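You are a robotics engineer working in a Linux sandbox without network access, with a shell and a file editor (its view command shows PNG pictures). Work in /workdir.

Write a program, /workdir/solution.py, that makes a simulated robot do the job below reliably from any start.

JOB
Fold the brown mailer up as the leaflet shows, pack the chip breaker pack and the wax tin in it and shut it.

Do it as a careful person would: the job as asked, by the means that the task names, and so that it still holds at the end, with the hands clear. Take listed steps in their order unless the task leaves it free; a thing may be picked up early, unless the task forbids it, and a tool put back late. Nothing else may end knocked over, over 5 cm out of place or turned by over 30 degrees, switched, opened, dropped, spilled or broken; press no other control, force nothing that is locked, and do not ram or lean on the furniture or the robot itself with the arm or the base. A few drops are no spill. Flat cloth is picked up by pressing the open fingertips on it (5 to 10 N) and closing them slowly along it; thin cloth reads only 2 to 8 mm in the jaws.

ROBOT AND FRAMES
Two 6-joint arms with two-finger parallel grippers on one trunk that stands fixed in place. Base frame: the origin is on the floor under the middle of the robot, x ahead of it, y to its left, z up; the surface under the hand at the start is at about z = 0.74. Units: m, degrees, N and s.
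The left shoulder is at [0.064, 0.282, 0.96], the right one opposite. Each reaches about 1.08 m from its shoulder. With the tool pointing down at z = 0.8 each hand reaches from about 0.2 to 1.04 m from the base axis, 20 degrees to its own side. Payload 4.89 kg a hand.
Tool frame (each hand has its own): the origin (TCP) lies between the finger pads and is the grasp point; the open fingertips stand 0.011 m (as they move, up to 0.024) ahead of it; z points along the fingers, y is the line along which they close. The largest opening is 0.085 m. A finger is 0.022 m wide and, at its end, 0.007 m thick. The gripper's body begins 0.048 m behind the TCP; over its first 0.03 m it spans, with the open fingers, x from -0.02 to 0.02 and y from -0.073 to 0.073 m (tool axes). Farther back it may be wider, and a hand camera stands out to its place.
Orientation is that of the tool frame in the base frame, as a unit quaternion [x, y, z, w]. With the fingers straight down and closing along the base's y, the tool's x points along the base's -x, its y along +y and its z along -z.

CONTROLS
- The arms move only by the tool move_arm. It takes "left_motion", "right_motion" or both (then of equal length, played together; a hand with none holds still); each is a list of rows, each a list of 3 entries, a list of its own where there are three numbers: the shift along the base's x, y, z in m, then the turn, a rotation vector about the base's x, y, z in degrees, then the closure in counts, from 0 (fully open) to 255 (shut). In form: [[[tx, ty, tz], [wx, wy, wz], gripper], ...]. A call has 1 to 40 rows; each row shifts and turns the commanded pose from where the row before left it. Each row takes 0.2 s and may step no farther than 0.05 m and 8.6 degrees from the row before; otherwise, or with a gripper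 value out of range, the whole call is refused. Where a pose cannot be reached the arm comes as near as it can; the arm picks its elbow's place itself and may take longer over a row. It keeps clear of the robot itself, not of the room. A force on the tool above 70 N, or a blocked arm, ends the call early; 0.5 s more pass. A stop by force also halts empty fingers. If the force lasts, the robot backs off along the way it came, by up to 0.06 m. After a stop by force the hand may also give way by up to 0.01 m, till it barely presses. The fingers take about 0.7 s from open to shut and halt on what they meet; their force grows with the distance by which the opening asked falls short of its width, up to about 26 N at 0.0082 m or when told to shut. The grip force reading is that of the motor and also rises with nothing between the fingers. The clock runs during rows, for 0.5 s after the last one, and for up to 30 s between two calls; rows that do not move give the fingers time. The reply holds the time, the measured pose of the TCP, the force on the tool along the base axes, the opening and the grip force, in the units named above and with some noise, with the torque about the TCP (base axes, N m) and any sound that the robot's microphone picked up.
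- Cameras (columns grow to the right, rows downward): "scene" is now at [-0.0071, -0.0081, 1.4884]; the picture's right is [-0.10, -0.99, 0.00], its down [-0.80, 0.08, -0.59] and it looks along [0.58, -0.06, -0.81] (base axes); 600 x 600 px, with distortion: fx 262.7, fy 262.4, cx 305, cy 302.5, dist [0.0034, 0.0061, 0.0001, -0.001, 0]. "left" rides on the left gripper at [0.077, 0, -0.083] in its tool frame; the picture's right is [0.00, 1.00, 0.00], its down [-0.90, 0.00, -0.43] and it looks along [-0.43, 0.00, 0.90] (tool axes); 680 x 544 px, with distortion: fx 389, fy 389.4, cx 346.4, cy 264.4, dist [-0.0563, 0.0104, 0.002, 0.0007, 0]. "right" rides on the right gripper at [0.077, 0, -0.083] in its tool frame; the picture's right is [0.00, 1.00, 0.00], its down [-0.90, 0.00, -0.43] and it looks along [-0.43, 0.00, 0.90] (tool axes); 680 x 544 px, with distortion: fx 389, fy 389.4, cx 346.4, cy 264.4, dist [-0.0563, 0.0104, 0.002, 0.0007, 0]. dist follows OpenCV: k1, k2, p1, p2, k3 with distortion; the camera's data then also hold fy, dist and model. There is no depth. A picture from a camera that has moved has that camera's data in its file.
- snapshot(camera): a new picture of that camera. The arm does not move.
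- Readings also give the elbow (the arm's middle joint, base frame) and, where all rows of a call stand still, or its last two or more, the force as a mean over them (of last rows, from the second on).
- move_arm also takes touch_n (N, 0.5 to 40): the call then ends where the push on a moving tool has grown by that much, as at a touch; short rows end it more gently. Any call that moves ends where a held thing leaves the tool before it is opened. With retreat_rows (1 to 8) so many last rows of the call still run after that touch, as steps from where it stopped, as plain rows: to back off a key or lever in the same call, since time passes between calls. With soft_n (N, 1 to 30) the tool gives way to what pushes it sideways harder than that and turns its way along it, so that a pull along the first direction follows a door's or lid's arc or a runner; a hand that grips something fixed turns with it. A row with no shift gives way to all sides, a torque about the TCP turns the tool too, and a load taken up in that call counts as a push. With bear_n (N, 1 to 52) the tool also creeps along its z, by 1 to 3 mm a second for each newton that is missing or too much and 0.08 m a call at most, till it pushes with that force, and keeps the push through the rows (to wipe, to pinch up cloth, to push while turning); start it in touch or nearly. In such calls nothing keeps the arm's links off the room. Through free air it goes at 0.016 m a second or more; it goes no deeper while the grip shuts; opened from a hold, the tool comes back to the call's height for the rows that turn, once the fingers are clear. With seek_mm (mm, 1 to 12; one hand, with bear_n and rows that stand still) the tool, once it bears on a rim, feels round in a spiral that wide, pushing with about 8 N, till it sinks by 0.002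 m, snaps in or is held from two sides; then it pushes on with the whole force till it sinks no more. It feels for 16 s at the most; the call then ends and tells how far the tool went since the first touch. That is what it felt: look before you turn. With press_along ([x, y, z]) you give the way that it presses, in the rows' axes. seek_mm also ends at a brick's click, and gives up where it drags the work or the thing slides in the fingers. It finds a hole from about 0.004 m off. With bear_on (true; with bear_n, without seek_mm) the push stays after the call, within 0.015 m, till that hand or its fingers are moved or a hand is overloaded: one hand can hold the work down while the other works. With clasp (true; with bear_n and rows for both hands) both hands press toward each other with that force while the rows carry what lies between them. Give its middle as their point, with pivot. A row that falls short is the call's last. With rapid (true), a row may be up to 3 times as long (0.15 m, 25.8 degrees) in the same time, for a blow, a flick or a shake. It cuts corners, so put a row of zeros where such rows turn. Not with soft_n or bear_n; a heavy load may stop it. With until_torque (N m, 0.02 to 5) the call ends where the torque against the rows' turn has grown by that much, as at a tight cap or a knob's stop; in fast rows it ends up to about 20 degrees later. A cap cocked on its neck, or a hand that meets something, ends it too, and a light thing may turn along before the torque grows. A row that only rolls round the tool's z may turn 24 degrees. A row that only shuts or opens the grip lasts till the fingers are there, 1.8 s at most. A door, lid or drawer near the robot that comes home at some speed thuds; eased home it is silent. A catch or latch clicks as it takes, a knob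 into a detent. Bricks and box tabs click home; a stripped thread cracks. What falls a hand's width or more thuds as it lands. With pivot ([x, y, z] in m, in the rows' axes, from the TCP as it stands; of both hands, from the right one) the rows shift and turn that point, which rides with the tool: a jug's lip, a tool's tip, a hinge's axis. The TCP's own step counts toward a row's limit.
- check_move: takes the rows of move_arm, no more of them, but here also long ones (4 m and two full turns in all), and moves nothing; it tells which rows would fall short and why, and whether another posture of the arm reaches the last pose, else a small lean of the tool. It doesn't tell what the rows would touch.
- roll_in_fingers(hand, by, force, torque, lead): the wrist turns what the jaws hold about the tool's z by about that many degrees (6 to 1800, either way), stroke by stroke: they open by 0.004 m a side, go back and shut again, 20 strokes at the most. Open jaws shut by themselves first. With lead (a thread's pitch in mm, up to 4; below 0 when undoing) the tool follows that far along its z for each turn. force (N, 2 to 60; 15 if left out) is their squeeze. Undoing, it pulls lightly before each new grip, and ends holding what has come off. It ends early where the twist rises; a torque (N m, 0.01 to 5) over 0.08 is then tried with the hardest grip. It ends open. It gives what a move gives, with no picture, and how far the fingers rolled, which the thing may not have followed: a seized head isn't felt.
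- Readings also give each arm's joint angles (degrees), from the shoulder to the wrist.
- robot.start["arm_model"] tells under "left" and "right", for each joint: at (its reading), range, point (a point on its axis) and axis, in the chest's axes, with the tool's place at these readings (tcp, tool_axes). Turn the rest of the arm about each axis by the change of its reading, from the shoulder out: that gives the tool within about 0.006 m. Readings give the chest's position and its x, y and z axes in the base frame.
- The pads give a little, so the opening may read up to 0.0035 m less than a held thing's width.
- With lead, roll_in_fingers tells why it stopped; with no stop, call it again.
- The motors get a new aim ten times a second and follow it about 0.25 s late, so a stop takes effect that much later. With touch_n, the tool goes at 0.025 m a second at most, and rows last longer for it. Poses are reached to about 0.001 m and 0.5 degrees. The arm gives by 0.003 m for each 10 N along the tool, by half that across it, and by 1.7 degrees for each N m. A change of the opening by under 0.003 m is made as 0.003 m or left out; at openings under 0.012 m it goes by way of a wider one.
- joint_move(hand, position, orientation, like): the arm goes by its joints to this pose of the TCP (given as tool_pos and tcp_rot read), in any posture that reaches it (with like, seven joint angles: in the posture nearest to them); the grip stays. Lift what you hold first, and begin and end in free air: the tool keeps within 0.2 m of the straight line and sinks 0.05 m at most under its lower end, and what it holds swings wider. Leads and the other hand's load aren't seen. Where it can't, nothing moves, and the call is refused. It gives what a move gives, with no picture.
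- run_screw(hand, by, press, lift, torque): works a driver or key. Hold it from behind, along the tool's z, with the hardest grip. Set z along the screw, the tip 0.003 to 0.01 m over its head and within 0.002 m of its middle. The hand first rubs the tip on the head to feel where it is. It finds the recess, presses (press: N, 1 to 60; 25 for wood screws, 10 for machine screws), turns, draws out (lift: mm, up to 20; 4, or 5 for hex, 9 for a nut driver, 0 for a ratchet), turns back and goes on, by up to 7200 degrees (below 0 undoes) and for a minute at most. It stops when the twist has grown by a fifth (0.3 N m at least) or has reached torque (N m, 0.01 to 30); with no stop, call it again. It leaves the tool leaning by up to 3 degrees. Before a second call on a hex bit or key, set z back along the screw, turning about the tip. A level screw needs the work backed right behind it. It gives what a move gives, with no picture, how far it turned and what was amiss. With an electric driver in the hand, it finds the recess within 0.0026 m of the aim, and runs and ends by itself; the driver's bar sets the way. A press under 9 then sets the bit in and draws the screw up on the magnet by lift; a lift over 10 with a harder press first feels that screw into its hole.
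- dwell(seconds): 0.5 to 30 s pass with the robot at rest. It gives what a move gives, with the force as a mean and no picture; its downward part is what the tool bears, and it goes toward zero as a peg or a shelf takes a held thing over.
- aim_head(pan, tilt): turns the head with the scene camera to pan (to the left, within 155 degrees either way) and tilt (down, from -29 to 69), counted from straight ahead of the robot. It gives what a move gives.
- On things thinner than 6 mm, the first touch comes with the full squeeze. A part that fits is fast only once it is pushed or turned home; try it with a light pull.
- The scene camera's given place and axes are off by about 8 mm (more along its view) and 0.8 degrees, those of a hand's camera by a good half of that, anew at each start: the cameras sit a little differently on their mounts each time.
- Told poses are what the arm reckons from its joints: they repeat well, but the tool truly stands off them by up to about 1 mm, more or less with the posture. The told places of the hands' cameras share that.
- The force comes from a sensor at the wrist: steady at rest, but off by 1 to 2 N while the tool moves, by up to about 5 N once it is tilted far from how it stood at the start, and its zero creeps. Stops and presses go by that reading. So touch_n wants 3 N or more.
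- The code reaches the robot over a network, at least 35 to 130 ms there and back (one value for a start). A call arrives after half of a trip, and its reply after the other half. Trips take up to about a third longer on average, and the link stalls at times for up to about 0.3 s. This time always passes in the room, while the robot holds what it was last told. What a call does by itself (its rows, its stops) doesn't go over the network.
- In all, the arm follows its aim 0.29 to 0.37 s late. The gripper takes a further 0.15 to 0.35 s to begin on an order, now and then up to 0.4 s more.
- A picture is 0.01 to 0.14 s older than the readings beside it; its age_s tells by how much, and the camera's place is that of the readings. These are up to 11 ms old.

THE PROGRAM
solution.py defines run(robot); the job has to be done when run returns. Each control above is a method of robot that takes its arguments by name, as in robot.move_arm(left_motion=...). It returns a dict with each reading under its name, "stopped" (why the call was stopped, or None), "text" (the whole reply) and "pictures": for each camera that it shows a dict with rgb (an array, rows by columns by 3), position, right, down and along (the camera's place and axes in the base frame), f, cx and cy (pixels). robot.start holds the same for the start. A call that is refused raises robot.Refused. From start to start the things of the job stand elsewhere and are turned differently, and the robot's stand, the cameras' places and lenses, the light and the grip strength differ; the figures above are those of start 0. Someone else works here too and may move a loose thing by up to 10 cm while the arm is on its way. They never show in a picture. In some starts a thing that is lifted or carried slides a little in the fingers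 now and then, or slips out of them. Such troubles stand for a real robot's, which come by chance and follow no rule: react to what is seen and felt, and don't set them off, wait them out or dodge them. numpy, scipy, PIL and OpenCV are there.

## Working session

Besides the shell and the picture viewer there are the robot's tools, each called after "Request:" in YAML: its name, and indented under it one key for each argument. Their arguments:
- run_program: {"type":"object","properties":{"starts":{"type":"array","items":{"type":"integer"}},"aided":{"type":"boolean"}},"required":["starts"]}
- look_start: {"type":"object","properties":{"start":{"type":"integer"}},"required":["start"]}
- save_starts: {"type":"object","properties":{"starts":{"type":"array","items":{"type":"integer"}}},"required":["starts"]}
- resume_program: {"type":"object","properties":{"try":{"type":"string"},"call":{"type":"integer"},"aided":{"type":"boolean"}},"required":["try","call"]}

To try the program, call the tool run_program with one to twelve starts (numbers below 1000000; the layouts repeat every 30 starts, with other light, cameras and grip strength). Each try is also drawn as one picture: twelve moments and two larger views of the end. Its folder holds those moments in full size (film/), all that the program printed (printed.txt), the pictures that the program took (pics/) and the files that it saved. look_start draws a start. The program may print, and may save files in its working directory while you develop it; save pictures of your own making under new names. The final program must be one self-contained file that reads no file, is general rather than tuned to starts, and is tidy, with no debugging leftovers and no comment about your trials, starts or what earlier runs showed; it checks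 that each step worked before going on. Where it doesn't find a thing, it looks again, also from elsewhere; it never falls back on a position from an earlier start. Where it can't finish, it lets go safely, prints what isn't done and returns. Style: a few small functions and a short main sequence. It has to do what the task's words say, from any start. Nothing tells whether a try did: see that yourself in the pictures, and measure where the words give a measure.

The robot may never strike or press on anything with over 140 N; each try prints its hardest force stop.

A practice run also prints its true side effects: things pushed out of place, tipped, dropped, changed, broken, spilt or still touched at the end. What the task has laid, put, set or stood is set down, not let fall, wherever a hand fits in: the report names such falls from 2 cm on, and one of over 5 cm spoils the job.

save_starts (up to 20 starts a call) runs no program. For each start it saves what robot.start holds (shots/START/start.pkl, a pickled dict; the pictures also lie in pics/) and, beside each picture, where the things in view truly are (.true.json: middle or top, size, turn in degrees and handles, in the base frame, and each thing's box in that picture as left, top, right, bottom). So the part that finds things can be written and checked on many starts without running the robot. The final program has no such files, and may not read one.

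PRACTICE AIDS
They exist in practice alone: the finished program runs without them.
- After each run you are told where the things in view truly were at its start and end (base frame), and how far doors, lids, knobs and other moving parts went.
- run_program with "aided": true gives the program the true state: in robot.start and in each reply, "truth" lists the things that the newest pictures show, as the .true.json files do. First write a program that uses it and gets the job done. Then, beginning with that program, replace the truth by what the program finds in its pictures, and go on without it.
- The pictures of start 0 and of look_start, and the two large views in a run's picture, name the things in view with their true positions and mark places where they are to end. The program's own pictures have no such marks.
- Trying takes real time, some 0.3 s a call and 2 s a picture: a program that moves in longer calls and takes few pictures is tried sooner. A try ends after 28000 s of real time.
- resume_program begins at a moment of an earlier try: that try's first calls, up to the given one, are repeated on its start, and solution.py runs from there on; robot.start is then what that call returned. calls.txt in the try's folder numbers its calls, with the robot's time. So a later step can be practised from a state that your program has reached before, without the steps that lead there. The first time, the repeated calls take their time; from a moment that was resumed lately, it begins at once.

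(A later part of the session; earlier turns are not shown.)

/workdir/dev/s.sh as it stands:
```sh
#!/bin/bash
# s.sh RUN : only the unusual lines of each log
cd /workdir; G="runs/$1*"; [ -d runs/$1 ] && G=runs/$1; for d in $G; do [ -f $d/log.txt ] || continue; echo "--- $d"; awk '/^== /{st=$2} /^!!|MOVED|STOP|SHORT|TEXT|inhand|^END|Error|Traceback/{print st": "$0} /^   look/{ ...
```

Request:
run_program:
  starts: [11,28,24,18,5,4,17,27,14]
  aided: true

```text
start 11: the program ran to its end; ended at 1123 s after 514 calls; force stops 0; side effects: none; picture: runs/048_start11/film.png
truly, at the start (base frame, m): brown mailer middle [0.325, -0.061, 0.741], turned -123.0 degrees; chip breaker pack middle [0.48, 0.229, 0.748], turned -161.0 degrees; brown mailer inside top [0.328, -0.063, 0.743], turned -123.0 degrees; wax tin middle [0.662, -0.294, 0.748], turned 105.0 degrees; ball of twine middle [0.805, -0.31, 0.775], turned -90.0 degrees; brown mailer tuck flap middle [0.529, -0.194, 0.741], turned to -0.0 degrees (shut 90.0, open 0.0); mailer leaflet middle [0.77, 0.025, 0.873], turned -88.0 degrees; brown mailer lid middle [0.463, -0.151, 0.741], turned to -0.0 degrees (shut 90.0, open 0.0); brown mailer right lid wing middle [0.404, -0.242, 0.741], turned to 0.0 degrees (shut 90.0, open 0.0); brown mailer left lid wing middle [0.523, -0.061, 0.741], turned to 0.0 degrees (shut 90.0, open 0.0); brown mailer left inner wall middle [0.431, 0.101, 0.741], turned to 0.0 degrees (shut 90.0, open 0.0); brown mailer left wall top middle [0.413, 0.074, 0.741], turned to 0.0 degrees (shut 90.0, open 0.0); brown mailer left back ear middle [0.459, -0.006, 0.741], turned to 0.0 degrees (shut 90.0, open 0.0); brown mailer left outer wall middle [0.395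, 0.046, 0.741], turned to -0.0 degrees (shut 90.0, open 0.0); brown mailer back wall middle [0.395, -0.106, 0.741], turned to -0.0 degrees (shut 90.0, open 0.0); brown mailer right back ear middle [0.329, -0.205, 0.741], turned to 0.0 degrees (shut 90.0, open 0.0)
truly, at the end (base frame, m): brown mailer middle [0.427, -0.088, 0.741], turned -77.0 degrees; chip breaker pack middle [0.427, -0.086, 0.751], turned 104.0 degrees; brown mailer inside top [0.43, -0.087, 0.743], turned -77.0 degrees; wax tin middle [0.43, -0.087, 0.767], turned 105.0 degrees; brown mailer right wall top middle [0.448, -0.18, 0.8], turned to 93.1 degrees (shut 90.0, open 0.0); brown mailer left wall top middle [0.405, 0.005, 0.801], turned to 86.2 degrees (shut 90.0, open 0.0); brown mailer right outer wall middle [0.449, -0.184, 0.771], turned to 89.5 degrees (shut 90.0, open 0.0); brown mailer right lid wing middle [0.447, -0.169, 0.777], turned to 97.4 degrees (shut 90.0, open 0.0); brown mailer left outer wall middle [0.404, 0.008, 0.771], turned to 89.5 degrees (shut 90.0, open 0.0); brown mailer left lid wing middle [0.408, -0.006, 0.777], turned to 98.3 degrees (shut 90.0, open 0.0); brown mailer right inner wall middle [0.447, -0.177, 0.771], turned to 86.2 degrees (shut 90.0, open 0.0); brown mailer right back ear middle [0.477, -0.173, 0.769], turned to 89.5 degrees (shut 90.0, open 0.0); brown mailer left inner wall middle [0.406, 0.001, 0.772], turned to 93.1 degrees (shut 90.0, open 0.0); brown mailer right front ear middle [0.418, -0.187, 0.77], turned to 89.5 degrees (shut 90.0, open 0.0); brown mailer lid middle [0.427, -0.088, 0.798], turned to 91.2 degrees (shut 90.0, open 0.0); brown mailer back wall middle [0.479, -0.075, 0.771], turned to 91.2 degrees (shut 90.0, open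 0.0)
truly, parts that move: brown mailer tuck flap turns from 90 (shut) to 0 (open) degrees: -0 at the start, -0 to 113.1 on the way, 88.3 at the end; brown mailer lid turns from 90 (shut) to 0 (open) degrees: -0 at the start, -8.6 to 91.2 on the way, 91.2 at the end; brown mailer right lid wing turns from 90 (shut) to 0 (open) degrees: 0 at the start, -1.2 to 164 on the way, 97.4 at the end; brown mailer left lid wing turns from 90 (shut) to 0 (open) degrees: 0 at the start, 0 to 165.2 on the way, 98.3 at the end; brown mailer left inner wall turns from 90 (shut) to 0 (open) degrees: 0 at the start, 0 to 119.6 on the way, 93.1 at the end; brown mailer left wall top turns from 90 (shut) to 0 (open) degrees: 0 at the start, 0 to 88.6 on the way, 86.2 at the end; brown mailer left back ear turns from 90 (shut) to 0 (open) degrees: 0 at the start, -1.2 to 153.3 on the way, 90.1 at the end; brown mailer left outer wall turns from 90 (shut) to 0 (open) degrees: -0 at the start, -0.1 to 90.5 on the way, 89.5 at the end
pack_breakers: the chip breaker pack is not where it should be
pack_breakers: the chip breaker pack is not where it should be
pack_breakers: the chip breaker pack is not where it should be
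The mailer is folded, packed and shut.

start 28: the program ran to its end; ended at 937 s after 408 calls; force stops 0; side effects: none; picture: runs/048_start28/film.png
truly, at the start (base frame, m): brown mailer middle [0.658, 0.009, 0.741], turned -98.0 degrees; chip breaker pack middle [0.833, 0.181, 0.748], turned -8.0 degrees; brown mailer inside top [0.662, 0.008, 0.743], turned -98.0 degrees; wax tin middle [0.428, -0.188, 0.748], turned -173.0 degrees; brown mailer left front ear middle [0.594, 0.138, 0.741], turned to -0.0 degrees (shut 90.0, open 0.0); brown mailer right front ear middle [0.56, -0.097, 0.741], turned to -0.0 degrees (shut 90.0, open 0.0); brown mailer right inner wall middle [0.631, -0.183, 0.741], turned to 0.0 degrees (shut 90.0, open 0.0); brown mailer left wall top middle [0.681, 0.168, 0.741], turned to 0.0 degrees (shut 90.0, open 0.0); brown mailer left inner wall middle [0.686, 0.2, 0.741], turned to 0.0 degrees (shut 90.0, open 0.0); brown mailer right wall top middle [0.636, -0.151, 0.741], turned to 0.0 degrees (shut 90.0, open 0.0); brown mailer left outer wall middle [0.676, 0.135, 0.741], turned to -0.0 degrees (shut 90.0, open 0.0); brown mailer right outer wall middle [0.64, -0.118, 0.741], turned to -0.0 degrees (shut 90.0, open 0.0); brown mailer front wall middle [0.576, 0.02, 0.741], turned to 0.0 degrees (shut 90.0, open 0.0); brown mailer right back ear middle [0.723, -0.12, 0.741], turned to 0.0 degrees (shut 90.0, open 0.0); brown mailer left back ear middle [0.756, 0.115, 0.741], turned to 0.0 degrees (shut 90.0, open 0.0); brown mailer back wall middle [0.741, -0.003, 0.741], turned to -0.0 degrees (shut 90.0, open 0.0)
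truly, at the end (base frame, m): brown mailer middle [0.611, -0.131, 0.741], turned -90.0 degrees; chip breaker pack middle [0.613, -0.132, 0.751], turned -89.0 degrees; brown mailer inside top [0.615, -0.131, 0.743], turned -90.0 degrees; wax tin middle [0.615, -0.133, 0.767], turned -173.0 degrees; brown mailer left wall top middle [0.61, -0.036, 0.801], turned to 86.6 degrees (shut 90.0, open 0.0); brown mailer right wall top middle [0.611, -0.227, 0.8], turned to 91.0 degrees (shut 90.0, open 0.0); brown mailer left outer wall middle [0.61, -0.033, 0.771], turned to 89.5 degrees (shut 90.0, open 0.0); brown mailer left lid wing middle [0.611, -0.048, 0.777], turned to 98.5 degrees (shut 90.0, open 0.0); brown mailer right outer wall middle [0.611, -0.23, 0.771], turned to 89.5 degrees (shut 90.0, open 0.0); brown mailer right lid wing middle [0.612, -0.215, 0.777], turned to 99.5 degrees (shut 90.0, open 0.0); brown mailer left inner wall middle [0.61, -0.04, 0.772], turned to 92.7 degrees (shut 90.0, open 0.0); brown mailer right inner wall middle [0.611, -0.223, 0.771], turned to 88.3 degrees (shut 90.0, open 0.0); brown mailer right back ear middle [0.641, -0.226, 0.769], turned to 89.5 degrees (shut 90.0, open 0.0); brown mailer left front ear middle [0.58, -0.037, 0.77], turned to 89.5 degrees (shut 90.0, open 0.0); brown mailer right front ear middle [0.581, -0.227, 0.77], turned to 89.5 degrees (shut 90.0, open 0.0); mailer leaflet middle [0.861, -0.337, 0.873], turned -130.0 degrees
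truly, parts that move: brown mailer left front ear turns from 90 (shut) to 0 (open) degrees: -0 at the start, -0.1 to 156.8 on the way, 89.5 at the end; brown mailer right front ear turns from 90 (shut) to 0 (open) degrees: -0 at the start, -0.1 to 155.3 on the way, 89.5 at the end; brown mailer right inner wall turns from 90 (shut) to 0 (open) degrees: 0 at the start, 0 to 118.9 on the way, 88.3 at the end; brown mailer left wall top turns from 90 (shut) to 0 (open) degrees: 0 at the start, 0 to 95.8 on the way, 86.6 at the end; brown mailer left inner wall turns from 90 (shut) to 0 (open) degrees: 0 at the start, 0 to 116 on the way, 92.7 at the end; brown mailer right wall top turns from 90 (shut) to 0 (open) degrees: 0 at the start, 0 to 96.3 on the way, 91 at the end; brown mailer left outer wall turns from 90 (shut) to 0 (open) degrees: -0 at the start, -0.2 to 90.5 on the way, 89.5 at the end; brown mailer right outer wall turns from 90 (shut) to 0 (open) degrees: -0 at the start, -0.1 to 90.4 on the way, 89.5 at the end
The mailer is folded, packed and shut.

start 24: the program ran to its end; ended at 883 s after 399 calls; force stops 0; side effects: none; picture: runs/048_start24/film.png
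truly, at the start (base frame, m): brown mailer middle [0.4, 0.195, 0.741], turned -57.0 degrees; chip breaker pack middle [0.658, 0.413, 0.748], turned 132.0 degrees; brown mailer inside top [0.404, 0.197, 0.743], turned -57.0 degrees; wax tin middle [0.582, -0.144, 0.748], turned -106.0 degrees; brown mailer left lid wing middle [0.48, 0.377, 0.741], turned to 0.0 degrees (shut 90.0, open 0.0); brown mailer right inner wall middle [0.506, 0.033, 0.741], turned to 0.0 degrees (shut 90.0, open 0.0); brown mailer tuck flap middle [0.605, 0.328, 0.741], turned to -0.0 degrees (shut 90.0, open 0.0); brown mailer lid middle [0.539, 0.286, 0.741], turned to -0.0 degrees (shut 90.0, open 0.0); brown mailer right wall top middle [0.488, 0.06, 0.741], turned to 0.0 degrees (shut 90.0, open 0.0); short lattice strip middle [0.503, 0.557, 0.75], turned -2.0 degrees; brown mailer right outer wall middle [0.47, 0.088, 0.741], turned to -0.0 degrees (shut 90.0, open 0.0); brown mailer left back ear middle [0.405, 0.34, 0.741], turned to 0.0 degrees (shut 90.0, open 0.0); brown mailer right back ear middle [0.534, 0.141, 0.741], turned to 0.0 degrees (shut 90.0, open 0.0); brown mailer back wall middle [0.471, 0.241, 0.741], turned to -0.0 degrees (shut 90.0, open 0.0); brown mailer right front ear middle [0.396, 0.051, 0.741], turned to -0.0 degrees (shut 90.0, open 0.0); short lattice strip middle [0.507, 0.603, 0.75], turned -1.0 degrees
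truly, at the end (base frame, m): brown mailer middle [0.482, 0.187, 0.741], turned -91.0 degrees; chip breaker pack middle [0.48, 0.188, 0.751], turned 90.0 degrees; brown mailer inside top [0.486, 0.187, 0.743], turned -91.0 degrees; wax tin middle [0.487, 0.19, 0.767], turned -106.0 degrees; brown mailer right wall top middle [0.481, 0.092, 0.8], turned to 92.7 degrees (shut 90.0, open 0.0); brown mailer left wall top middle [0.484, 0.282, 0.801], turned to 88.4 degrees (shut 90.0, open 0.0); brown mailer right lid wing middle [0.482, 0.103, 0.778], turned to 97.2 degrees (shut 90.0, open 0.0); brown mailer right outer wall middle [0.481, 0.088, 0.771], turned to 89.5 degrees (shut 90.0, open 0.0); brown mailer left lid wing middle [0.484, 0.271, 0.778], turned to 97.1 degrees (shut 90.0, open 0.0); brown mailer left outer wall middle [0.484, 0.285, 0.771], turned to 89.5 degrees (shut 90.0, open 0.0); brown mailer right inner wall middle [0.481, 0.096, 0.771], turned to 86.6 degrees (shut 90.0, open 0.0); brown mailer right back ear middle [0.511, 0.091, 0.769], turned to 89.5 degrees (shut 90.0, open 0.0); brown mailer left inner wall middle [0.483, 0.278, 0.772], turned to 90.9 degrees (shut 90.0, open 0.0); brown mailer right front ear middle [0.45, 0.092, 0.77], turned to 89.5 degrees (shut 90.0, open 0.0); brown mailer lid middle [0.483, 0.187, 0.799], turned to 90.5 degrees (shut 90.0, open 0.0); short lattice strip middle [0.503, 0.557, 0.75], turned -2.0 degrees
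truly, parts that move: brown mailer left lid wing turns from 90 (shut) to 0 (open) degrees: 0 at the start, 0 to 164 on the way, 97.1 at the end; brown mailer right inner wall turns from 90 (shut) to 0 (open) degrees: 0 at the start, 0 to 119.3 on the way, 86.6 at the end; brown mailer tuck flap turns from 90 (shut) to 0 (open) degrees: -0 at the start, -0 to 112.3 on the way, 89.1 at the end; brown mailer lid turns from 90 (shut) to 0 (open) degrees: -0 at the start, -7.7 to 90.5 on the way, 90.5 at the end; brown mailer right wall top turns from 90 (shut) to 0 (open) degrees: 0 at the start, 0 to 98.4 on the way, 92.7 at the end; brown mailer right outer wall turns from 90 (shut) to 0 (open) degrees: -0 at the start, -0.1 to 90.5 on the way, 89.5 at the end; brown mailer left back ear turns from 90 (shut) to 0 (open) degrees: 0 at the start, -1 to 153.5 on the way, 90.1 at the end; brown mailer right back ear turns from 90 (shut) to 0 (open) degrees: 0 at the start, -1 to 156 on the way, 89.5 at the end
The mailer is folded, packed and shut.

start 18: the program ran to its end; ended at 573 s after 235 calls; force stops 1, the hardest at 70 N; side effects: mailer left side is still touched; mailer left inner is still touched; picture: runs/048_start18/film.png
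truly, at the start (base frame, m): brown mailer middle [0.344, 0.088, 0.741], turned -52.0 degrees; chip breaker pack middle [0.548, 0.366, 0.748], turned 17.0 degrees; brown mailer inside top [0.348, 0.09, 0.743], turned -52.0 degrees; wax tin middle [0.484, -0.181, 0.748], turned 163.0 degrees; brown mailer right inner wall middle [0.462, -0.066, 0.741], turned to 0.0 degrees (shut 90.0, open 0.0); brown mailer right wall top middle [0.442, -0.04, 0.741], turned to 0.0 degrees (shut 90.0, open 0.0); brown mailer right back ear middle [0.482, 0.044, 0.741], turned to 0.0 degrees (shut 90.0, open 0.0); mailer leaflet middle [0.755, 0.072, 0.873], turned -90.0 degrees; brown mailer right outer wall middle [0.422, -0.014, 0.741], turned to -0.0 degrees (shut 90.0, open 0.0); short lattice strip middle [0.453, 0.507, 0.75], turned -2.0 degrees; brown mailer right lid wing middle [0.542, 0.103, 0.741], turned to 0.0 degrees (shut 90.0, open 0.0); brown mailer tuck flap middle [0.538, 0.236, 0.741], turned to -0.0 degrees (shut 90.0, open 0.0); short lattice strip middle [0.457, 0.553, 0.75], turned -1.0 degrees; brown mailer right front ear middle [0.351, -0.057, 0.741], turned to -0.0 degrees (shut 90.0, open 0.0); brown mailer left lid wing middle [0.41, 0.275, 0.741], turned to 0.0 degrees (shut 90.0, open 0.0); short lattice strip middle [0.461, 0.599, 0.75], turned 0.0 degrees
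truly, at the end (base frame, m): brown mailer middle [0.502, 0.304, 1.029], turned -90.0 degrees; chip breaker pack middle [0.548, 0.366, 0.748], turned 17.0 degrees; wax tin middle [0.484, -0.181, 0.748], turned 163.0 degrees; brown mailer left wall top middle [0.503, 0.398, 1.091], turned to 71.5 degrees (shut 90.0, open 0.0); brown mailer left inner wall middle [0.503, 0.396, 1.063], turned to 108.7 degrees (shut 90.0, open 0.0); brown mailer left outer wall middle [0.503, 0.402, 1.061], turned to 89.9 degrees (shut 90.0, open 0.0); brown mailer left front ear middle [0.471, 0.399, 1.061], turned to 89.5 degrees (shut 90.0, open 0.0); brown mailer left back ear middle [0.537, 0.399, 1.061], turned to 89.5 degrees (shut 90.0, open 0.0); brown mailer left lid wing middle [0.574, 0.41, 1.141], turned to 0.1 degrees (shut 90.0, open 0.0); brown mailer front wall middle [0.447, 0.304, 1.059], turned to 86.9 degrees (shut 90.0, open 0.0); brown mailer back wall middle [0.56, 0.303, 1.058], turned to 82.3 degrees (shut 90.0, open 0.0); brown mailer lid middle [0.574, 0.302, 1.138], turned to -1.1 degrees (shut 90.0, open 0.0); brown mailer tuck flap middle [0.586, 0.3, 1.216], turned to 1.1 degrees (shut 90.0, open 0.0); brown mailer right back ear middle [0.537, 0.204, 1.058], turned to 78.5 degrees (shut 90.0, open 0.0); brown mailer right front ear middle [0.469, 0.203, 1.057], turned to 74.9 degrees (shut 90.0, open 0.0); brown mailer right lid wing middle [0.574, 0.193, 1.137], turned to -0.9 degrees (shut 90.0, open 0.0)
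truly, parts that move: brown mailer right inner wall turns from 90 (shut) to 0 (open) degrees: 0 at the start, -4.3 to 0 on the way, -4.1 at the end; brown mailer right wall top turns from 90 (shut) to 0 (open) degrees: 0 at the start, -8.2 to 0.6 on the way, -8.2 at the end; brown mailer right back ear turns from 90 (shut) to 0 (open) degrees: 0 at the start, -1.2 to 154.7 on the way, 78.5 at the end; brown mailer right outer wall turns from 90 (shut) to 0 (open) degrees: -0 at the start, -0.1 to 1.4 on the way, 0.9 at the end; brown mailer right lid wing turns from 90 (shut) to 0 (open) degrees: 0 at the start, -1 to 3.9 on the way, -0.9 at the end; brown mailer tuck flap turns from 90 (shut) to 0 (open) degrees: -0 at the start, -0 to 2.1 on the way, 1.1 at the end; brown mailer right front ear turns from 90 (shut) to 0 (open) degrees: -0 at the start, -0.2 to 155.5 on the way, 74.9 at the end; brown mailer left lid wing turns from 90 (shut) to 0 (open) degrees: 0 at the start, 0 to 0.2 on the way, 0.1 at the end
lock_side: stopped in row 6 (right hand): the force on the tool passed its limit at 70 N (the readings are from after the stop); the commanded pose is now the measured one
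lock_side: the mailer does not look as it should
lock_side: the arm does not get there
Stopped: the arm does not get there. Not done: lock_side, raise_side, lock_side, pack_breakers, pack_tin, fold_wing, fold_wing, bend_tuck, shut_lid

start 5: the program ran to its end; ended at 995 s after 458 calls; force stops 0; side effects: none; picture: runs/048_start5/film.png
truly, at the start (base frame, m): brown mailer middle [0.315, 0.067, 0.741], turned -68.0 degrees; chip breaker pack middle [0.484, 0.421, 0.748], turned -109.0 degrees; brown mailer inside top [0.318, 0.068, 0.743], turned -68.0 degrees; wax tin middle [0.549, -0.082, 0.748], turned 166.0 degrees; brown mailer right lid wing middle [0.509, 0.028, 0.741], turned to 0.0 degrees (shut 90.0, open 0.0); brown mailer right back ear middle [0.435, -0.013, 0.741], turned to 0.0 degrees (shut 90.0, open 0.0); brown mailer right inner wall middle [0.387, -0.112, 0.741], turned to 0.0 degrees (shut 90.0, open 0.0); brown mailer right wall top middle [0.375, -0.082, 0.741], turned to 0.0 degrees (shut 90.0, open 0.0); brown mailer right outer wall middle [0.362, -0.052, 0.741], turned to -0.0 degrees (shut 90.0, open 0.0); short lattice strip middle [0.453, 0.557, 0.75], turned -2.0 degrees; brown mailer left lid wing middle [0.428, 0.229, 0.741], turned to 0.0 degrees (shut 90.0, open 0.0); brown mailer lid middle [0.468, 0.129, 0.741], turned to -0.0 degrees (shut 90.0, open 0.0); ball of twine middle [0.805, -0.21, 0.775], turned -90.0 degrees; short lattice strip middle [0.457, 0.603, 0.75], turned -1.0 degrees; brown mailer back wall middle [0.392, 0.098, 0.741], turned to -0.0 degrees (shut 90.0, open 0.0); brown mailer tuck flap middle [0.541, 0.158, 0.741], turned to -0.0 degrees (shut 90.0, open 0.0)
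truly, at the end (base frame, m): brown mailer middle [0.425, 0.072, 0.741], turned -94.0 degrees; chip breaker pack middle [0.427, 0.072, 0.751], turned -94.0 degrees; brown mailer inside top [0.429, 0.071, 0.743], turned -94.0 degrees; wax tin middle [0.429, 0.076, 0.767], turned 166.0 degrees; brown mailer right wall top middle [0.418, -0.023, 0.8], turned to 93.1 degrees (shut 90.0, open 0.0); brown mailer left wall top middle [0.432, 0.166, 0.8], turned to 91.1 degrees (shut 90.0, open 0.0); brown mailer right outer wall middle [0.418, -0.027, 0.771], turned to 89.5 degrees (shut 90.0, open 0.0); brown mailer right lid wing middle [0.42, -0.012, 0.777], turned to 99.3 degrees (shut 90.0, open 0.0); brown mailer right inner wall middle [0.419, -0.02, 0.771], turned to 86.2 degrees (shut 90.0, open 0.0); brown mailer left outer wall middle [0.432, 0.17, 0.771], turned to 89.5 degrees (shut 90.0, open 0.0); brown mailer right back ear middle [0.448, -0.025, 0.769], turned to 89.5 degrees (shut 90.0, open 0.0); brown mailer left lid wing middle [0.432, 0.155, 0.777], turned to 98.0 degrees (shut 90.0, open 0.0); brown mailer right front ear middle [0.388, -0.021, 0.77], turned to 89.5 degrees (shut 90.0, open 0.0); brown mailer left inner wall middle [0.432, 0.163, 0.771], turned to 88.2 degrees (shut 90.0, open 0.0); brown mailer lid middle [0.425, 0.071, 0.798], turned to 91.2 degrees (shut 90.0, open 0.0); brown mailer back wall middle [0.478, 0.068, 0.771], turned to 91.2 degrees (shut 90.0, open 0.0)
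truly, parts that move: brown mailer right lid wing turns from 90 (shut) to 0 (open) degrees: 0 at the start, -1.3 to 167.3 on the way, 99.3 at the end; brown mailer right back ear turns from 90 (shut) to 0 (open) degrees: 0 at the start, -1 to 155.7 on the way, 89.5 at the end; brown mailer right inner wall turns from 90 (shut) to 0 (open) degrees: 0 at the start, -0.1 to 110.5 on the way, 86.2 at the end; brown mailer right wall top turns from 90 (shut) to 0 (open) degrees: 0 at the start, 0 to 95.3 on the way, 93.1 at the end; brown mailer right outer wall turns from 90 (shut) to 0 (open) degrees: -0 at the start, -0.1 to 90.5 on the way, 89.5 at the end; brown mailer left lid wing turns from 90 (shut) to 0 (open) degrees: 0 at the start, -0.1 to 164.9 on the way, 98 at the end; brown mailer lid turns from 90 (shut) to 0 (open) degrees: -0 at the start, -9.3 to 91.2 on the way, 91.2 at the end; brown mailer back wall turns from 90 (shut) to 0 (open) degrees: -0 at the start, -0 to 135.1 on the way, 91.2 at the end
pack_tin: the wax tin is not where it should be
pack_tin: the wax tin is not where it should be
The mailer is folded, packed and shut.

start 4: the program ran to its end; ended at 822 s after 386 calls; force stops 0; side effects: none; picture: runs/048_start4/film.png
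truly, at the start (base frame, m): brown mailer middle [0.357, 0.01, 0.741], turned -108.0 degrees; chip breaker pack middle [0.507, 0.306, 0.748], turned 119.0 degrees; brown mailer inside top [0.361, 0.009, 0.743], turned -108.0 degrees; wax tin middle [0.394, -0.211, 0.748], turned 60.0 degrees; short lattice strip middle [0.453, 0.407, 0.75], turned -2.0 degrees; mailer leaflet middle [0.736, -0.025, 0.873], turned -83.0 degrees; brown mailer right lid wing middle [0.481, -0.144, 0.741], turned to 0.0 degrees (shut 90.0, open 0.0); short lattice strip middle [0.457, 0.453, 0.75], turned -1.0 degrees; brown mailer tuck flap middle [0.588, -0.065, 0.741], turned to -0.0 degrees (shut 90.0, open 0.0); brown mailer lid middle [0.514, -0.041, 0.741], turned to -0.0 degrees (shut 90.0, open 0.0); brown mailer left inner wall middle [0.417, 0.194, 0.741], turned to 0.0 degrees (shut 90.0, open 0.0); short lattice strip middle [0.461, 0.499, 0.75], turned 0.0 degrees; brown mailer right back ear middle [0.398, -0.128, 0.741], turned to 0.0 degrees (shut 90.0, open 0.0); brown mailer back wall middle [0.436, -0.016, 0.741], turned to -0.0 degrees (shut 90.0, open 0.0); brown mailer left lid wing middle [0.548, 0.062, 0.741], turned to 0.0 degrees (shut 90.0, open 0.0); brown mailer left back ear middle [0.472, 0.098, 0.741], turned to 0.0 degrees (shut 90.0, open 0.0)
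truly, at the end (base frame, m): brown mailer middle [0.399, 0.006, 0.741], turned -91.0 degrees; chip breaker pack middle [0.502, 0.303, 0.748], turned 118.0 degrees; brown mailer inside top [0.403, 0.006, 0.743], turned -91.0 degrees; wax tin middle [0.444, -0.329, 0.748], turned 61.0 degrees; brown mailer left lid wing middle [0.458, 0.113, 0.853], turned to 0.1 degrees (shut 90.0, open 0.0); brown mailer right lid wing middle [0.452, -0.104, 0.853], turned to -0.8 degrees (shut 90.0, open 0.0); brown mailer tuck flap middle [0.457, 0.004, 0.931], turned to 0.9 degrees (shut 90.0, open 0.0); brown mailer left wall top middle [0.401, 0.101, 0.801], turned to 89.9 degrees (shut 90.0, open 0.0); brown mailer right wall top middle [0.397, -0.089, 0.8], turned to 93.1 degrees (shut 90.0, open 0.0); brown mailer lid middle [0.455, 0.004, 0.853], turned to -1.2 degrees (shut 90.0, open 0.0); brown mailer left outer wall middle [0.402, 0.104, 0.771], turned to 89.5 degrees (shut 90.0, open 0.0); brown mailer left inner wall middle [0.401, 0.097, 0.772], turned to 89.4 degrees (shut 90.0, open 0.0); brown mailer left back ear middle [0.432, 0.1, 0.77], turned to 89.5 degrees (shut 90.0, open 0.0); brown mailer right outer wall middle [0.397, -0.093, 0.771], turned to 89.5 degrees (shut 90.0, open 0.0); brown mailer left front ear middle [0.371, 0.102, 0.77], turned to 89.5 degrees (shut 90.0, open 0.0); brown mailer right inner wall middle [0.397, -0.086, 0.771], turned to 86.2 degrees (shut 90.0, open 0.0)
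truly, parts that move: brown mailer right lid wing turns from 90 (shut) to 0 (open) degrees: 0 at the start, -1 to 4.2 on the way, -0.8 at the end; brown mailer tuck flap turns from 90 (shut) to 0 (open) degrees: -0 at the start, -0 to 2 on the way, 0.9 at the end; brown mailer lid turns from 90 (shut) to 0 (open) degrees: -0 at the start, -8.3 to 9.8 on the way, -1.2 at the end; brown mailer left inner wall turns from 90 (shut) to 0 (open) degrees: 0 at the start, 0 to 112.8 on the way, 89.4 at the end; brown mailer right back ear turns from 90 (shut) to 0 (open) degrees: 0 at the start, -1 to 153.9 on the way, 91.1 at the end; brown mailer back wall turns from 90 (shut) to 0 (open) degrees: -0 at the start, -0 to 135.1 on the way, 89.6 at the end; brown mailer left lid wing turns from 90 (shut) to 0 (open) degrees: 0 at the start, 0 to 0.1 on the way, 0.1 at the end; brown mailer left back ear turns from 90 (shut) to 0 (open) degrees: 0 at the start, -1 to 152.5 on the way, 89.5 at the end
pack_breakers: the chip breaker pack is not where it should be
pack_breakers: the chip breaker pack is not where it should be
pack_breakers: the chip breaker pack is not where it should be
pack_breakers: the chip breaker pack is not where it should be
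Stopped: pack_breakers keeps failing. Not done: pack_breakers, pack_tin, fold_wing, fold_wing, bend_tuck, shut_lid

start 17: the program ran to its end; ended at 937 s after 399 calls; force stops 0; side effects: none; picture: runs/048_start17/film.png
truly, at the start (base frame, m): brown mailer middle [0.317, -0.005, 0.741], turned -109.0 degrees; chip breaker pack middle [0.534, 0.291, 0.748], turned 30.0 degrees; brown mailer inside top [0.32, -0.006, 0.743], turned -109.0 degrees; wax tin middle [0.429, -0.289, 0.748], turned 83.0 degrees; ball of twine middle [0.805, -0.31, 0.775], turned -90.0 degrees; mailer leaflet middle [0.767, 0.132, 0.873], turned -89.0 degrees; short lattice strip middle [0.453, 0.457, 0.75], turned -2.0 degrees; short lattice strip middle [0.457, 0.503, 0.75], turned -1.0 degrees; short lattice strip middle [0.461, 0.549, 0.75], turned 0.0 degrees; brown mailer tuck flap middle [0.546, -0.086, 0.741], turned to -0.0 degrees (shut 90.0, open 0.0); short lattice strip middle [0.465, 0.595, 0.75], turned 1.0 degrees; brown mailer right lid wing middle [0.437, -0.163, 0.741], turned to 0.0 degrees (shut 90.0, open 0.0)
truly, at the end (base frame, m): brown mailer middle [0.43, -0.022, 0.741], turned -84.0 degrees; chip breaker pack middle [0.43, -0.022, 0.751], turned -85.0 degrees; brown mailer inside top [0.434, -0.022, 0.743], turned -84.0 degrees; wax tin middle [0.435, -0.021, 0.767], turned 83.0 degrees; brown mailer right wall top middle [0.44, -0.117, 0.8], turned to 92.7 degrees (shut 90.0, open 0.0); brown mailer left wall top middle [0.42, 0.072, 0.801], turned to 88.4 degrees (shut 90.0, open 0.0); brown mailer right lid wing middle [0.439, -0.106, 0.778], turned to 98.4 degrees (shut 90.0, open 0.0); brown mailer right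 outer wall middle [0.44, -0.12, 0.771], turned to 89.5 degrees (shut 90.0, open 0.0); brown mailer left lid wing middle [0.421, 0.062, 0.778], turned to 96.7 degrees (shut 90.0, open 0.0); brown mailer left outer wall middle [0.419, 0.076, 0.771], turned to 89.5 degrees (shut 90.0, open 0.0); brown mailer right inner wall middle [0.44, -0.113, 0.771], turned to 86.6 degrees (shut 90.0, open 0.0); brown mailer right back ear middle [0.469, -0.114, 0.769], turned to 89.5 degrees (shut 90.0, open 0.0); brown mailer left inner wall middle [0.42, 0.069, 0.772], turned to 90.9 degrees (shut 90.0, open 0.0); brown mailer right front ear middle [0.409, -0.12, 0.77], turned to 89.5 degrees (shut 90.0, open 0.0); brown mailer lid middle [0.43, -0.022, 0.799], turned to 90.3 degrees (shut 90.0, open 0.0); brown mailer back wall middle [0.483, -0.017, 0.771], turned to 91.2 degrees (shut 90.0, open 0.0)
truly, parts that move: brown mailer tuck flap turns from 90 (shut) to 0 (open) degrees: -0 at the start, -0 to 113.4 on the way, 89.3 at the end; brown mailer right lid wing turns from 90 (shut) to 0 (open) degrees: 0 at the start, -1.1 to 165.8 on the way, 98.4 at the end; brown mailer left inner wall turns from 90 (shut) to 0 (open) degrees: 0 at the start, 0 to 114.9 on the way, 90.9 at the end; brown mailer left wall top turns from 90 (shut) to 0 (open) degrees: 0 at the start, 0 to 94.9 on the way, 88.4 at the end; brown mailer right back ear turns from 90 (shut) to 0 (open) degrees: 0 at the start, -1.2 to 154.2 on the way, 89.5 at the end; brown mailer left back ear turns from 90 (shut) to 0 (open) degrees: 0 at the start, -1.2 to 151.8 on the way, 91.1 at the end; brown mailer right outer wall turns from 90 (shut) to 0 (open) degrees: -0 at the start, -0.1 to 90.5 on the way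, 89.5 at the end; brown mailer left outer wall turns from 90 (shut) to 0 (open) degrees: -0 at the start, -0.1 to 90.5 on the way, 89.5 at the end
The mailer is folded, packed and shut.

start 27: the program ran to its end; ended at 921 s after 404 calls; force stops 0; side effects: none; picture: runs/048_start27/film.png
truly, at the start (base frame, m): brown mailer middle [0.597, 0.062, 0.741], turned -108.0 degrees; chip breaker pack middle [0.895, 0.155, 0.748], turned 123.0 degrees; brown mailer inside top [0.601, 0.061, 0.743], turned -108.0 degrees; wax tin middle [0.423, -0.239, 0.748], turned 34.0 degrees; mailer leaflet middle [0.925, -0.196, 0.873], turned -139.0 degrees; brown mailer left front ear middle [0.555, 0.2, 0.741], turned to -0.0 degrees (shut 90.0, open 0.0); brown mailer left inner wall middle [0.655, 0.246, 0.741], turned to 0.0 degrees (shut 90.0, open 0.0); brown mailer left wall top middle [0.646, 0.216, 0.741], turned to 0.0 degrees (shut 90.0, open 0.0); brown mailer right lid wing middle [0.723, -0.091, 0.741], turned to 0.0 degrees (shut 90.0, open 0.0); brown mailer left outer wall middle [0.636, 0.184, 0.741], turned to -0.0 degrees (shut 90.0, open 0.0); ball of twine middle [0.704, -0.506, 0.775], turned -135.0 degrees; brown mailer right back ear middle [0.64, -0.076, 0.741], turned to 0.0 degrees (shut 90.0, open 0.0); brown mailer right inner wall middle [0.539, -0.122, 0.741], turned to 0.0 degrees (shut 90.0, open 0.0); brown mailer left back ear middle [0.711, 0.151, 0.741], turned to 0.0 degrees (shut 90.0, open 0.0); brown mailer right wall top middle [0.549, -0.091, 0.741], turned to 0.0 degrees (shut 90.0, open 0.0); brown mailer front wall middle [0.518, 0.087, 0.741], turned to -0.0 degrees (shut 90.0, open 0.0)
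truly, at the end (base frame, m): brown mailer middle [0.603, -0.036, 0.741], turned -96.0 degrees; chip breaker pack middle [0.604, -0.036, 0.751], turned 84.0 degrees; brown mailer inside top [0.607, -0.036, 0.743], turned -96.0 degrees; wax tin middle [0.608, -0.036, 0.767], turned 34.0 degrees; brown mailer left wall top middle [0.612, 0.059, 0.801], turned to 88.8 degrees (shut 90.0, open 0.0); brown mailer right wall top middle [0.594, -0.131, 0.801], turned to 90.2 degrees (shut 90.0, open 0.0); brown mailer left outer wall middle [0.613, 0.062, 0.771], turned to 89.5 degrees (shut 90.0, open 0.0); brown mailer right outer wall middle [0.593, -0.134, 0.771], turned to 89.5 degrees (shut 90.0, open 0.0); brown mailer left lid wing middle [0.612, 0.048, 0.777], turned to 97.8 degrees (shut 90.0, open 0.0); brown mailer right lid wing middle [0.595, -0.12, 0.777], turned to 98.5 degrees (shut 90.0, open 0.0); brown mailer left inner wall middle [0.612, 0.055, 0.772], turned to 90.5 degrees (shut 90.0, open 0.0); brown mailer right inner wall middle [0.594, -0.127, 0.772], turned to 89.1 degrees (shut 90.0, open 0.0); brown mailer right back ear middle [0.623, -0.134, 0.769], turned to 89.5 degrees (shut 90.0, open 0.0); brown mailer left front ear middle [0.582, 0.062, 0.77], turned to 89.5 degrees (shut 90.0, open 0.0); brown mailer right front ear middle [0.563, -0.128, 0.77], turned to 89.5 degrees (shut 90.0, open 0.0); brown mailer lid middle [0.603, -0.036, 0.799], turned to 90.7 degrees (shut 90.0, open 0.0)
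truly, parts that move: brown mailer left front ear turns from 90 (shut) to 0 (open) degrees: -0 at the start, -0.1 to 156.2 on the way, 89.5 at the end; brown mailer left inner wall turns from 90 (shut) to 0 (open) degrees: 0 at the start, 0 to 112.9 on the way, 90.5 at the end; brown mailer left wall top turns from 90 (shut) to 0 (open) degrees: 0 at the start, 0 to 95.2 on the way, 88.8 at the end; brown mailer right lid wing turns from 90 (shut) to 0 (open) degrees: 0 at the start, -1.4 to 165.9 on the way, 98.5 at the end; brown mailer left outer wall turns from 90 (shut) to 0 (open) degrees: -0 at the start, -0.2 to 90.4 on the way, 89.5 at the end; brown mailer right back ear turns from 90 (shut) to 0 (open) degrees: 0 at the start, -1.3 to 154.4 on the way, 89.5 at the end; brown mailer right inner wall turns from 90 (shut) to 0 (open) degrees: 0 at the start, 0 to 119.4 on the way, 89.1 at the end; brown mailer left back ear turns from 90 (shut) to 0 (open) degrees: 0 at the start, -1.2 to 153.6 on the way, 90.6 at the end
The mailer is folded, packed and shut.

start 14: the program ran to its end; ended at 905 s after 410 calls; force stops 0; side effects: none; picture: runs/048_start14/film.png
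truly, at the start (base frame, m): brown mailer middle [0.402, -0.137, 0.741], turned -59.0 degrees; chip breaker pack middle [0.496, 0.309, 0.748], turned 64.0 degrees; brown mailer inside top [0.406, -0.135, 0.743], turned -59.0 degrees; wax tin middle [0.625, -0.291, 0.748], turned -109.0 degrees; brown mailer left lid wing middle [0.488, 0.041, 0.741], turned to 0.0 degrees (shut 90.0, open 0.0); ball of twine middle [0.855, -0.36, 0.775], turned -90.0 degrees; brown mailer tuck flap middle [0.611, -0.011, 0.741], turned to -0.0 degrees (shut 90.0, open 0.0); brown mailer left back ear middle [0.411, 0.007, 0.741], turned to 0.0 degrees (shut 90.0, open 0.0); brown mailer lid middle [0.544, -0.052, 0.741], turned to -0.0 degrees (shut 90.0, open 0.0); brown mailer right inner wall middle [0.503, -0.303, 0.741], turned to 0.0 degrees (shut 90.0, open 0.0); brown mailer right wall top middle [0.486, -0.275, 0.741], turned to 0.0 degrees (shut 90.0, open 0.0); brown mailer right back ear middle [0.534, -0.196, 0.741], turned to 0.0 degrees (shut 90.0, open 0.0); brown mailer right lid wing middle [0.601, -0.144, 0.741], turned to 0.0 degrees (shut 90.0, open 0.0); brown mailer back wall middle [0.474, -0.094, 0.741], turned to -0.0 degrees (shut 90.0, open 0.0); brown mailer right outer wall middle [0.469, -0.247, 0.741], turned to -0.0 degrees (shut 90.0, open 0.0); short lattice strip middle [0.503, 0.407, 0.75], turned -2.0 degrees
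truly, at the end (base frame, m): brown mailer middle [0.454, -0.105, 0.741], turned -84.0 degrees; chip breaker pack middle [0.455, -0.105, 0.751], turned 96.0 degrees; brown mailer inside top [0.458, -0.104, 0.743], turned -84.0 degrees; wax tin middle [0.458, -0.105, 0.767], turned -109.0 degrees; brown mailer right wall top middle [0.464, -0.199, 0.8], turned to 93.3 degrees (shut 90.0, open 0.0); brown mailer left wall top middle [0.444, -0.01, 0.801], turned to 89.9 degrees (shut 90.0, open 0.0); brown mailer right outer wall middle [0.465, -0.203, 0.771], turned to 89.5 degrees (shut 90.0, open 0.0); brown mailer right lid wing middle [0.464, -0.188, 0.777], turned to 97.5 degrees (shut 90.0, open 0.0); brown mailer left outer wall middle [0.444, -0.007, 0.771], turned to 89.5 degrees (shut 90.0, open 0.0); brown mailer left lid wing middle [0.446, -0.021, 0.777], turned to 97.2 degrees (shut 90.0, open 0.0); brown mailer right inner wall middle [0.464, -0.195, 0.771], turned to 86.0 degrees (shut 90.0, open 0.0); brown mailer left inner wall middle [0.445, -0.014, 0.772], turned to 89.4 degrees (shut 90.0, open 0.0); brown mailer right back ear middle [0.494, -0.196, 0.769], turned to 89.5 degrees (shut 90.0, open 0.0); brown mailer right front ear middle [0.434, -0.202, 0.77], turned to 89.5 degrees (shut 90.0, open 0.0); brown mailer lid middle [0.455, -0.105, 0.798], turned to 91.2 degrees (shut 90.0, open 0.0); brown mailer back wall middle [0.508, -0.099, 0.771], turned to 91.2 degrees (shut 90.0, open 0.0)
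truly, parts that move: brown mailer left lid wing turns from 90 (shut) to 0 (open) degrees: 0 at the start, 0 to 163.5 on the way, 97.2 at the end; brown mailer tuck flap turns from 90 (shut) to 0 (open) degrees: -0 at the start, -0 to 110.3 on the way, 88.3 at the end; brown mailer left back ear turns from 90 (shut) to 0 (open) degrees: 0 at the start, -1.2 to 153.3 on the way, 91.1 at the end; brown mailer lid turns from 90 (shut) to 0 (open) degrees: -0 at the start, -7.9 to 91.2 on the way, 91.2 at the end; brown mailer right inner wall turns from 90 (shut) to 0 (open) degrees: 0 at the start, -0.1 to 111.2 on the way, 86 at the end; brown mailer right wall top turns from 90 (shut) to 0 (open) degrees: 0 at the start, 0 to 98 on the way, 93.3 at the end; brown mailer right back ear turns from 90 (shut) to 0 (open) degrees: 0 at the start, -1.3 to 155.4 on the way, 89.5 at the end; brown mailer right lid wing turns from 90 (shut) to 0 (open) degrees: 0 at the start, -1.3 to 163.7 on the way, 97.5 at the end
raise_front_wall: the edge slipped off the fingers
The mailer is folded, packed and shut.
```

```bash
cd /workdir; dev/s.sh 048 30 | grep -v "inhand\|^19: END\|held thing\|The mailer is folded" | cut -c1-170; grep -h "lay_in\|centre" runs/048*/log.txt | grep fit | sed -E 's/ +/ /g; s/chip breaker pack/P/; s/wax tin/T/; s/ fit //; s/agree//; s/>spot.*//; s/ [a-z_:0-9]*>?(lay_in|centre).*/ \1/; s/ err//' | tr '\n' ';' | cut -c1-2500
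```

```text
--- runs/048_start11
14: !! pack_breakers: the chip breaker pack is not where it should be
14: !! pack_breakers: the chip breaker pack is not where it should be
14: !! pack_breakers: the chip breaker pack is not where it should be
--- runs/048_start14
4: !! raise_front_wall: the edge slipped off the fingers
--- runs/048_start17
--- runs/048_start18
11: STOP #210 row 6 (right hand): the force on the tool passed its limit at 70 N (the readings are from after the stop); the commanded pose is now the me lock_side:952
11: !! lock_side: row 6 (right hand): the force on the tool passed its limit at 70 N (the readings are from after the stop)
11: look r #215 err [100.2 -10.4 0.2] [0.0] Rbacear=93(78) Loutwal=42(90) Lwaltop=1(72) Linnwal=26(109)
11: !! lock_side: the mailer does not look as it should
11: MOVED #218 brown mailer by [ 85. 153. -1.] yaw 7.0 tilt 1 find:623>outlooks:611
11: TEXT ['right hand out of reach: row 11 (row 11: joint 3 at its end (1 is at the shoulder); short by 0.009 m and 1.0 degrees)'] lock_side:944>hold_ears:902>look:631>vi
11: TEXT ['right hand out of reach: row 1 (row 1: joint 3 at its end (1 is at the shoulder); short by 0.025 m and 4.0 degrees)'] lock_side:944>hold_ears:902>look:631>view
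11: TEXT ['right hand out of reach: row 1 (row 1: joint 3 at its end (1 is at the shoulder); short by 0.025 m and 4.0 degrees)'] lock_side:944>hold_ears:902>look:631>view
11: TEXT ['right hand out of reach: row 1 (row 1: joint 3 at its end (1 is at the shoulder); short by 0.024 m and 4.0 degrees)'] lock_side:944>hold_ears:902>look:631>view
11: TEXT ['right hand out of reach: row 1 (row 1: joint 3 at its end (1 is at the shoulder); short by 0.024 m and 3.0 degrees)'] lock_side:944>hold_ears:902>look:631>view
11: TEXT ['right hand out of reach: row 1 (row 1: joint 3 at its end (1 is at the shoulder); short by 0.023 m and 3.0 degrees)'] lock_side:944>hold_ears:902>look:631>view
11: TEXT ['right hand out of reach: row 1 (row 1: joint 3 at its end (1 is at the shoulder); short by 0.023 m and 3.0 degrees)'] lock_side:944>hold_ears:902>look:631>view
11: TEXT ['right hand out of reach: row 1 (row 1: joint 3 at its end (1 is at the shoulder); short by 0.022 m and 3.0 degrees)'] lock_side:944>hold_ears:902>look:631>view
11: !! lock_side: the arm does not get there
11: TEXT ['right hand out of reach: row 3 (row 3: joint 3 at its end (1 is at the shoulder); short by 0.042 m and 6.0 degrees)'] withdraw:653
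11: TEXT ['right hand out of reach: row 1 (row 1: joint 3 at its end (1 is at the shoulder); short by 0.042 m and 6.0 degrees)'] withdraw:653
11: TEXT ['right hand out of reach: row 1 (row 1: joint 3 at its end (1 is at the shoulder); short by 0.041 m and 6.0 degrees)'] withdraw:653
11: TEXT ['right hand out of reach: row 1 (row 1: joint 3 at its end (1 is at the shoulder); short by 0.04 m and 6.0 degrees)'] withdraw:653
11: TEXT ['right hand out of reach: row 1 (row 1: joint 3 at its end (1 is at the shoulder); short by 0.04 m and 6.0 degrees)'] withdraw:653
11: TEXT ['right hand out of reach: row 1 (row 1: joint 3 at its end (1 is at the shoulder); short by 0.039 m and 6.0 degrees)'] withdraw:653
11: TEXT ['right hand out of reach: row 1 (row 1: joint 3 at its end (1 is at the shoulder); short by 0.039 m and 5.0 degrees)'] withdraw:653
11: TEXT ['right hand out of reach: row 1 (row 1: joint 3 at its end (1 is at the shoulder); short by 0.038 m and 6.0 degrees)'] withdraw:653
11: !! Stopped: the arm does not get there. Not done: lock_side, raise_side, lock_side, pack_breakers, pack_tin, fold_wing, fold_wing, bend_tuck, shut_lid
11: END #235 t=573 bacwal=82 frowal=87 Lbacear=90 Lfroear=90 Linnwal=109 Loutwal=90 Lwaltop=72 Lwin=0 lid=-1 Rbacear=78 Rfroear=75 Rinnwal=-4 Routwal=1 Rwaltop=-8 Rwin=-1
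--- runs/048_start24
--- runs/048_start27
--- runs/048_start28
--- runs/048_start4
14: !! pack_breakers: the chip breaker pack is not where it should be
14: !! pack_breakers: the chip breaker pack is not where it should be
14: !! pack_breakers: the chip breaker pack is not where it should be
14: SHORT #378 left [ 2.8 -0.2 -3.7] 0deg pack_breakers:1112>pack:1102>lay_in:1065>carry:1018
14: !! pack_breakers: the chip breaker pack is not where it should be
14: !! Stopped: pack_breakers keeps failing. Not done: pack_breakers, pack_tin, fold_wing, fold_wing, bend_tuck, shut_lid
14: END #386 t=822 bacwal=90 frowal=90 Lbacear=90 Lfroear=90 Linnwal=89 Loutwal=90 Lwaltop=90 Lwin=0 lid=-1 Rbacear=91 Rfroear=91 Rinnwal=86 Routwal=90 Rwaltop=93 Rwin=-1
--- runs/048_start5
15: !! pack_tin: the wax tin is not where it should be
15: !! pack_tin: the wax tin is not where it should be
P #309 [-1.6 8.6] -0 z 88  0.25 lay_in;P #338 [-0.8 13. ] 5 z 87  0.12 lay_in;P #367 [-1.5 13.8] 3 z 88  0.12 lay_in;P #396 [-0.7 -1.7] -0 z 88  0.61 lay_in;P #402 [ 4.9 -16.1] 2 z 11  0.33 centre;P #410 [-0.7 1.5] 2 z 11  0.43 centre;T #435 [-1. 1.] 39 z 88  0.39 lay_in;T #441 [-2.1 -0.2] 19 z 27  0.59 centre;P #302 [1.1 0.4] -0 z 87  0.64 lay_in;P #308 [-0.6 -0.3] 0 z 11  0.42 centre;T #333 [-1.5 0.2] 39 z 87  0.40 lay_in;T #339 [-1.4 0.1] 60 z 27  0.50 centre;P #292 [-1.3 -0.5] -1 z 88  0.68 lay_in;P #298 [-1.1 3.4] 1 z 11  0.47 centre;T #322 [-1.4 -1.9] 62 z 88  0.38 lay_in;T #328 [1.9 1. ] 25 z 27  0.58 centre;P #292 [ 1.3 -1.3] -0 z 87  0.58 lay_in;P #299 [-0.4 3.3] 0 z 11  0.45 centre;T #323 [-1.5 3.2] 71 z 89  0.41 lay_in;T #329 [-4. 1.1] 46 z 27  0.52 centre;P #295 [-0.2 0.7] 0 z 87  0.70 lay_in;P #301 [0.1 2.4] 1 z 11  0.52 centre;T #326 [-1. -2.9] -64 z 88  0.45 lay_in;T #332 [ 0.7 -1. ] -53 z 27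  0.48 centre;P #296 [1.8 0.7] -1 z 88  0.83 lay_in;P #302 [1.4 2.7] 1 z 11  0.63 centre;T #327 [-0.3 -0.6] -41 z 88  0.43 lay_in;T #334 [-1.1 -1.1] -36 z 27  0.64 centre;P #294 [ 1. -2.7] 0 z 88  0.39 lay_in;P #300 [-0.3 2.6] 1 z 11  0.41 centre;P #308 [-0.4 1.7] 1 z 11  0.41 centre;T #333 [0.4 2. ] -36 z 88  0.36 lay_in;T #339 [ 1.1 -0.8] 9 z 27  0.24 centre;T #380 [0.6 2.1] -20 z 88  0.49 lay_in;T #386 [-1.8 -0.1] -46 z 27  0.42 centre;
```

```bash
cd /workdir && for s in 4 5 11; do grep -B1 "^!! pack" runs/048_start$s/vlog.txt | grep -v "^--\|^!!" | cut -c1-120; done; grep -n "^#" runs/048_start18/vlog.txt | grep "lock_side" | sed -n 13,24p | sed -E 's/ +/ /g; s/\[ /[/g; s/lock_side://; s/^[0-9]+://' | cut -c1-200
```

```text
#297 pack_breakers:1112>pack:1105>put_down:1036>let_go:1026  r [92.3 -2.8 62. ] F[ 3.1 -0.8 26.2] w0.0 l [-305.9 70.5 98
#326 pack_breakers:1112>pack:1105>put_down:1036>let_go:1026  r [91.3 -3. 62. ] F[ 2.5 -0.8 25.8] w0.0 l [-304. 68.9 97.9
#355 pack_breakers:1112>pack:1105>put_down:1036>let_go:1026  r [92.5 -2.7 62.2] F[ 3.2 -1.3 24.7] w0.0 l [-301.8 67.2 97
#384 pack_breakers:1112>pack:1105>put_down:1036>let_go:1026  r [91.2 -2.8 62.1] F[ 3. -1.9 27.1] w0.0 l [-297.5 67.1 97.
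   fit wax tin #339 err [ 1.1 -0.8] 9 z 27 agree 0.24 8>centre:1078>spot:991
   fit wax tin #356 err [ 1.5 -1.1] 9 z 27 agree 0.23 100>pick:1008>spot:991
#313 pack_breakers:1112>pack:1105>put_down:1036>let_go:1026  r [91.8 -3.4 62.1] F[ 1.9 -0.7 23. ] w0.0 l [-294.4 101.1 9
#343 pack_breakers:1112>pack:1105>put_down:1036>let_go:1026  r [91.4 -4.3 62. ] F[ 2.9 -2.6 31.2] w0.0 l [-292.5 101.7 9
#371 pack_breakers:1112>pack:1105>put_down:1036>let_go:1026  r [91.7 -3.5 62.1] F[ 1.3 -0.8 23.1] w0.0 l [-290.5 100.5 9
#209 951 r [95.6 4.5 48.5] F[-0.8 -1.5 9.3] w22.6 l [-90.5 0.3 20.8] F[4.8 0.1 2.3] w30.8 Lfroear=89 Linnwal=64 Loutwal=89 Lwaltop=97
#210 952 l [-93.8 0.3 22.2] F[-1.4 0.2 1.3] w14.4 Linnwal=110 Lwaltop=70 Rbacear=92
#211 952 r [95.1 4.7 48.6] F[1.3 -1.2 11.4] w22.6 Rbacear=94 Rfroear=97
#214 944>hold_ears:902>look:631>view_from:605 r [200. 9.9 278.8] F[1.3 -1.3 -0.8] w0.0 
#220 944>hold_ears:902>look:631>view_from:605 r [-176.3 -119.9 294.6] F[0.5 1.1 0.7] w0.0 
#221 944>hold_ears:902>look:631>view_from:605 r [-176.1 -119.2 294.5] F[0.4 0.5 1.2] w0.0 
#222 944>hold_ears:902>look:631>view_from:605 r [-174.7 -118.2 294.2] F[0.8 0. 1.6] w0.0 
#223 944>hold_ears:902>look:631>view_from:605 r [-174.2 -117.5 293.3] F[1. 0.9 1.3] w0.0 
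#224 944>hold_ears:902>look:631>view_from:605 r [-172.8 -117.1 293. ] F[0.8 0.8 1.1] w0.0 
#225 944>hold_ears:902>look:631>view_from:605 r [-172.5 -116.2 293. ] F[0.6 0.6 0.8] w0.0 
#226 944>hold_ears:902>look:631>view_from:605 r [-171. -115.9 292.1] F[0.7 0.1 1.2] w0.0 
#227 944>hold_ears:902>look:631>view_from:605 r [-170.8 -114.9 291.6] F[0.8 0.1 1. ] w0.0 
```

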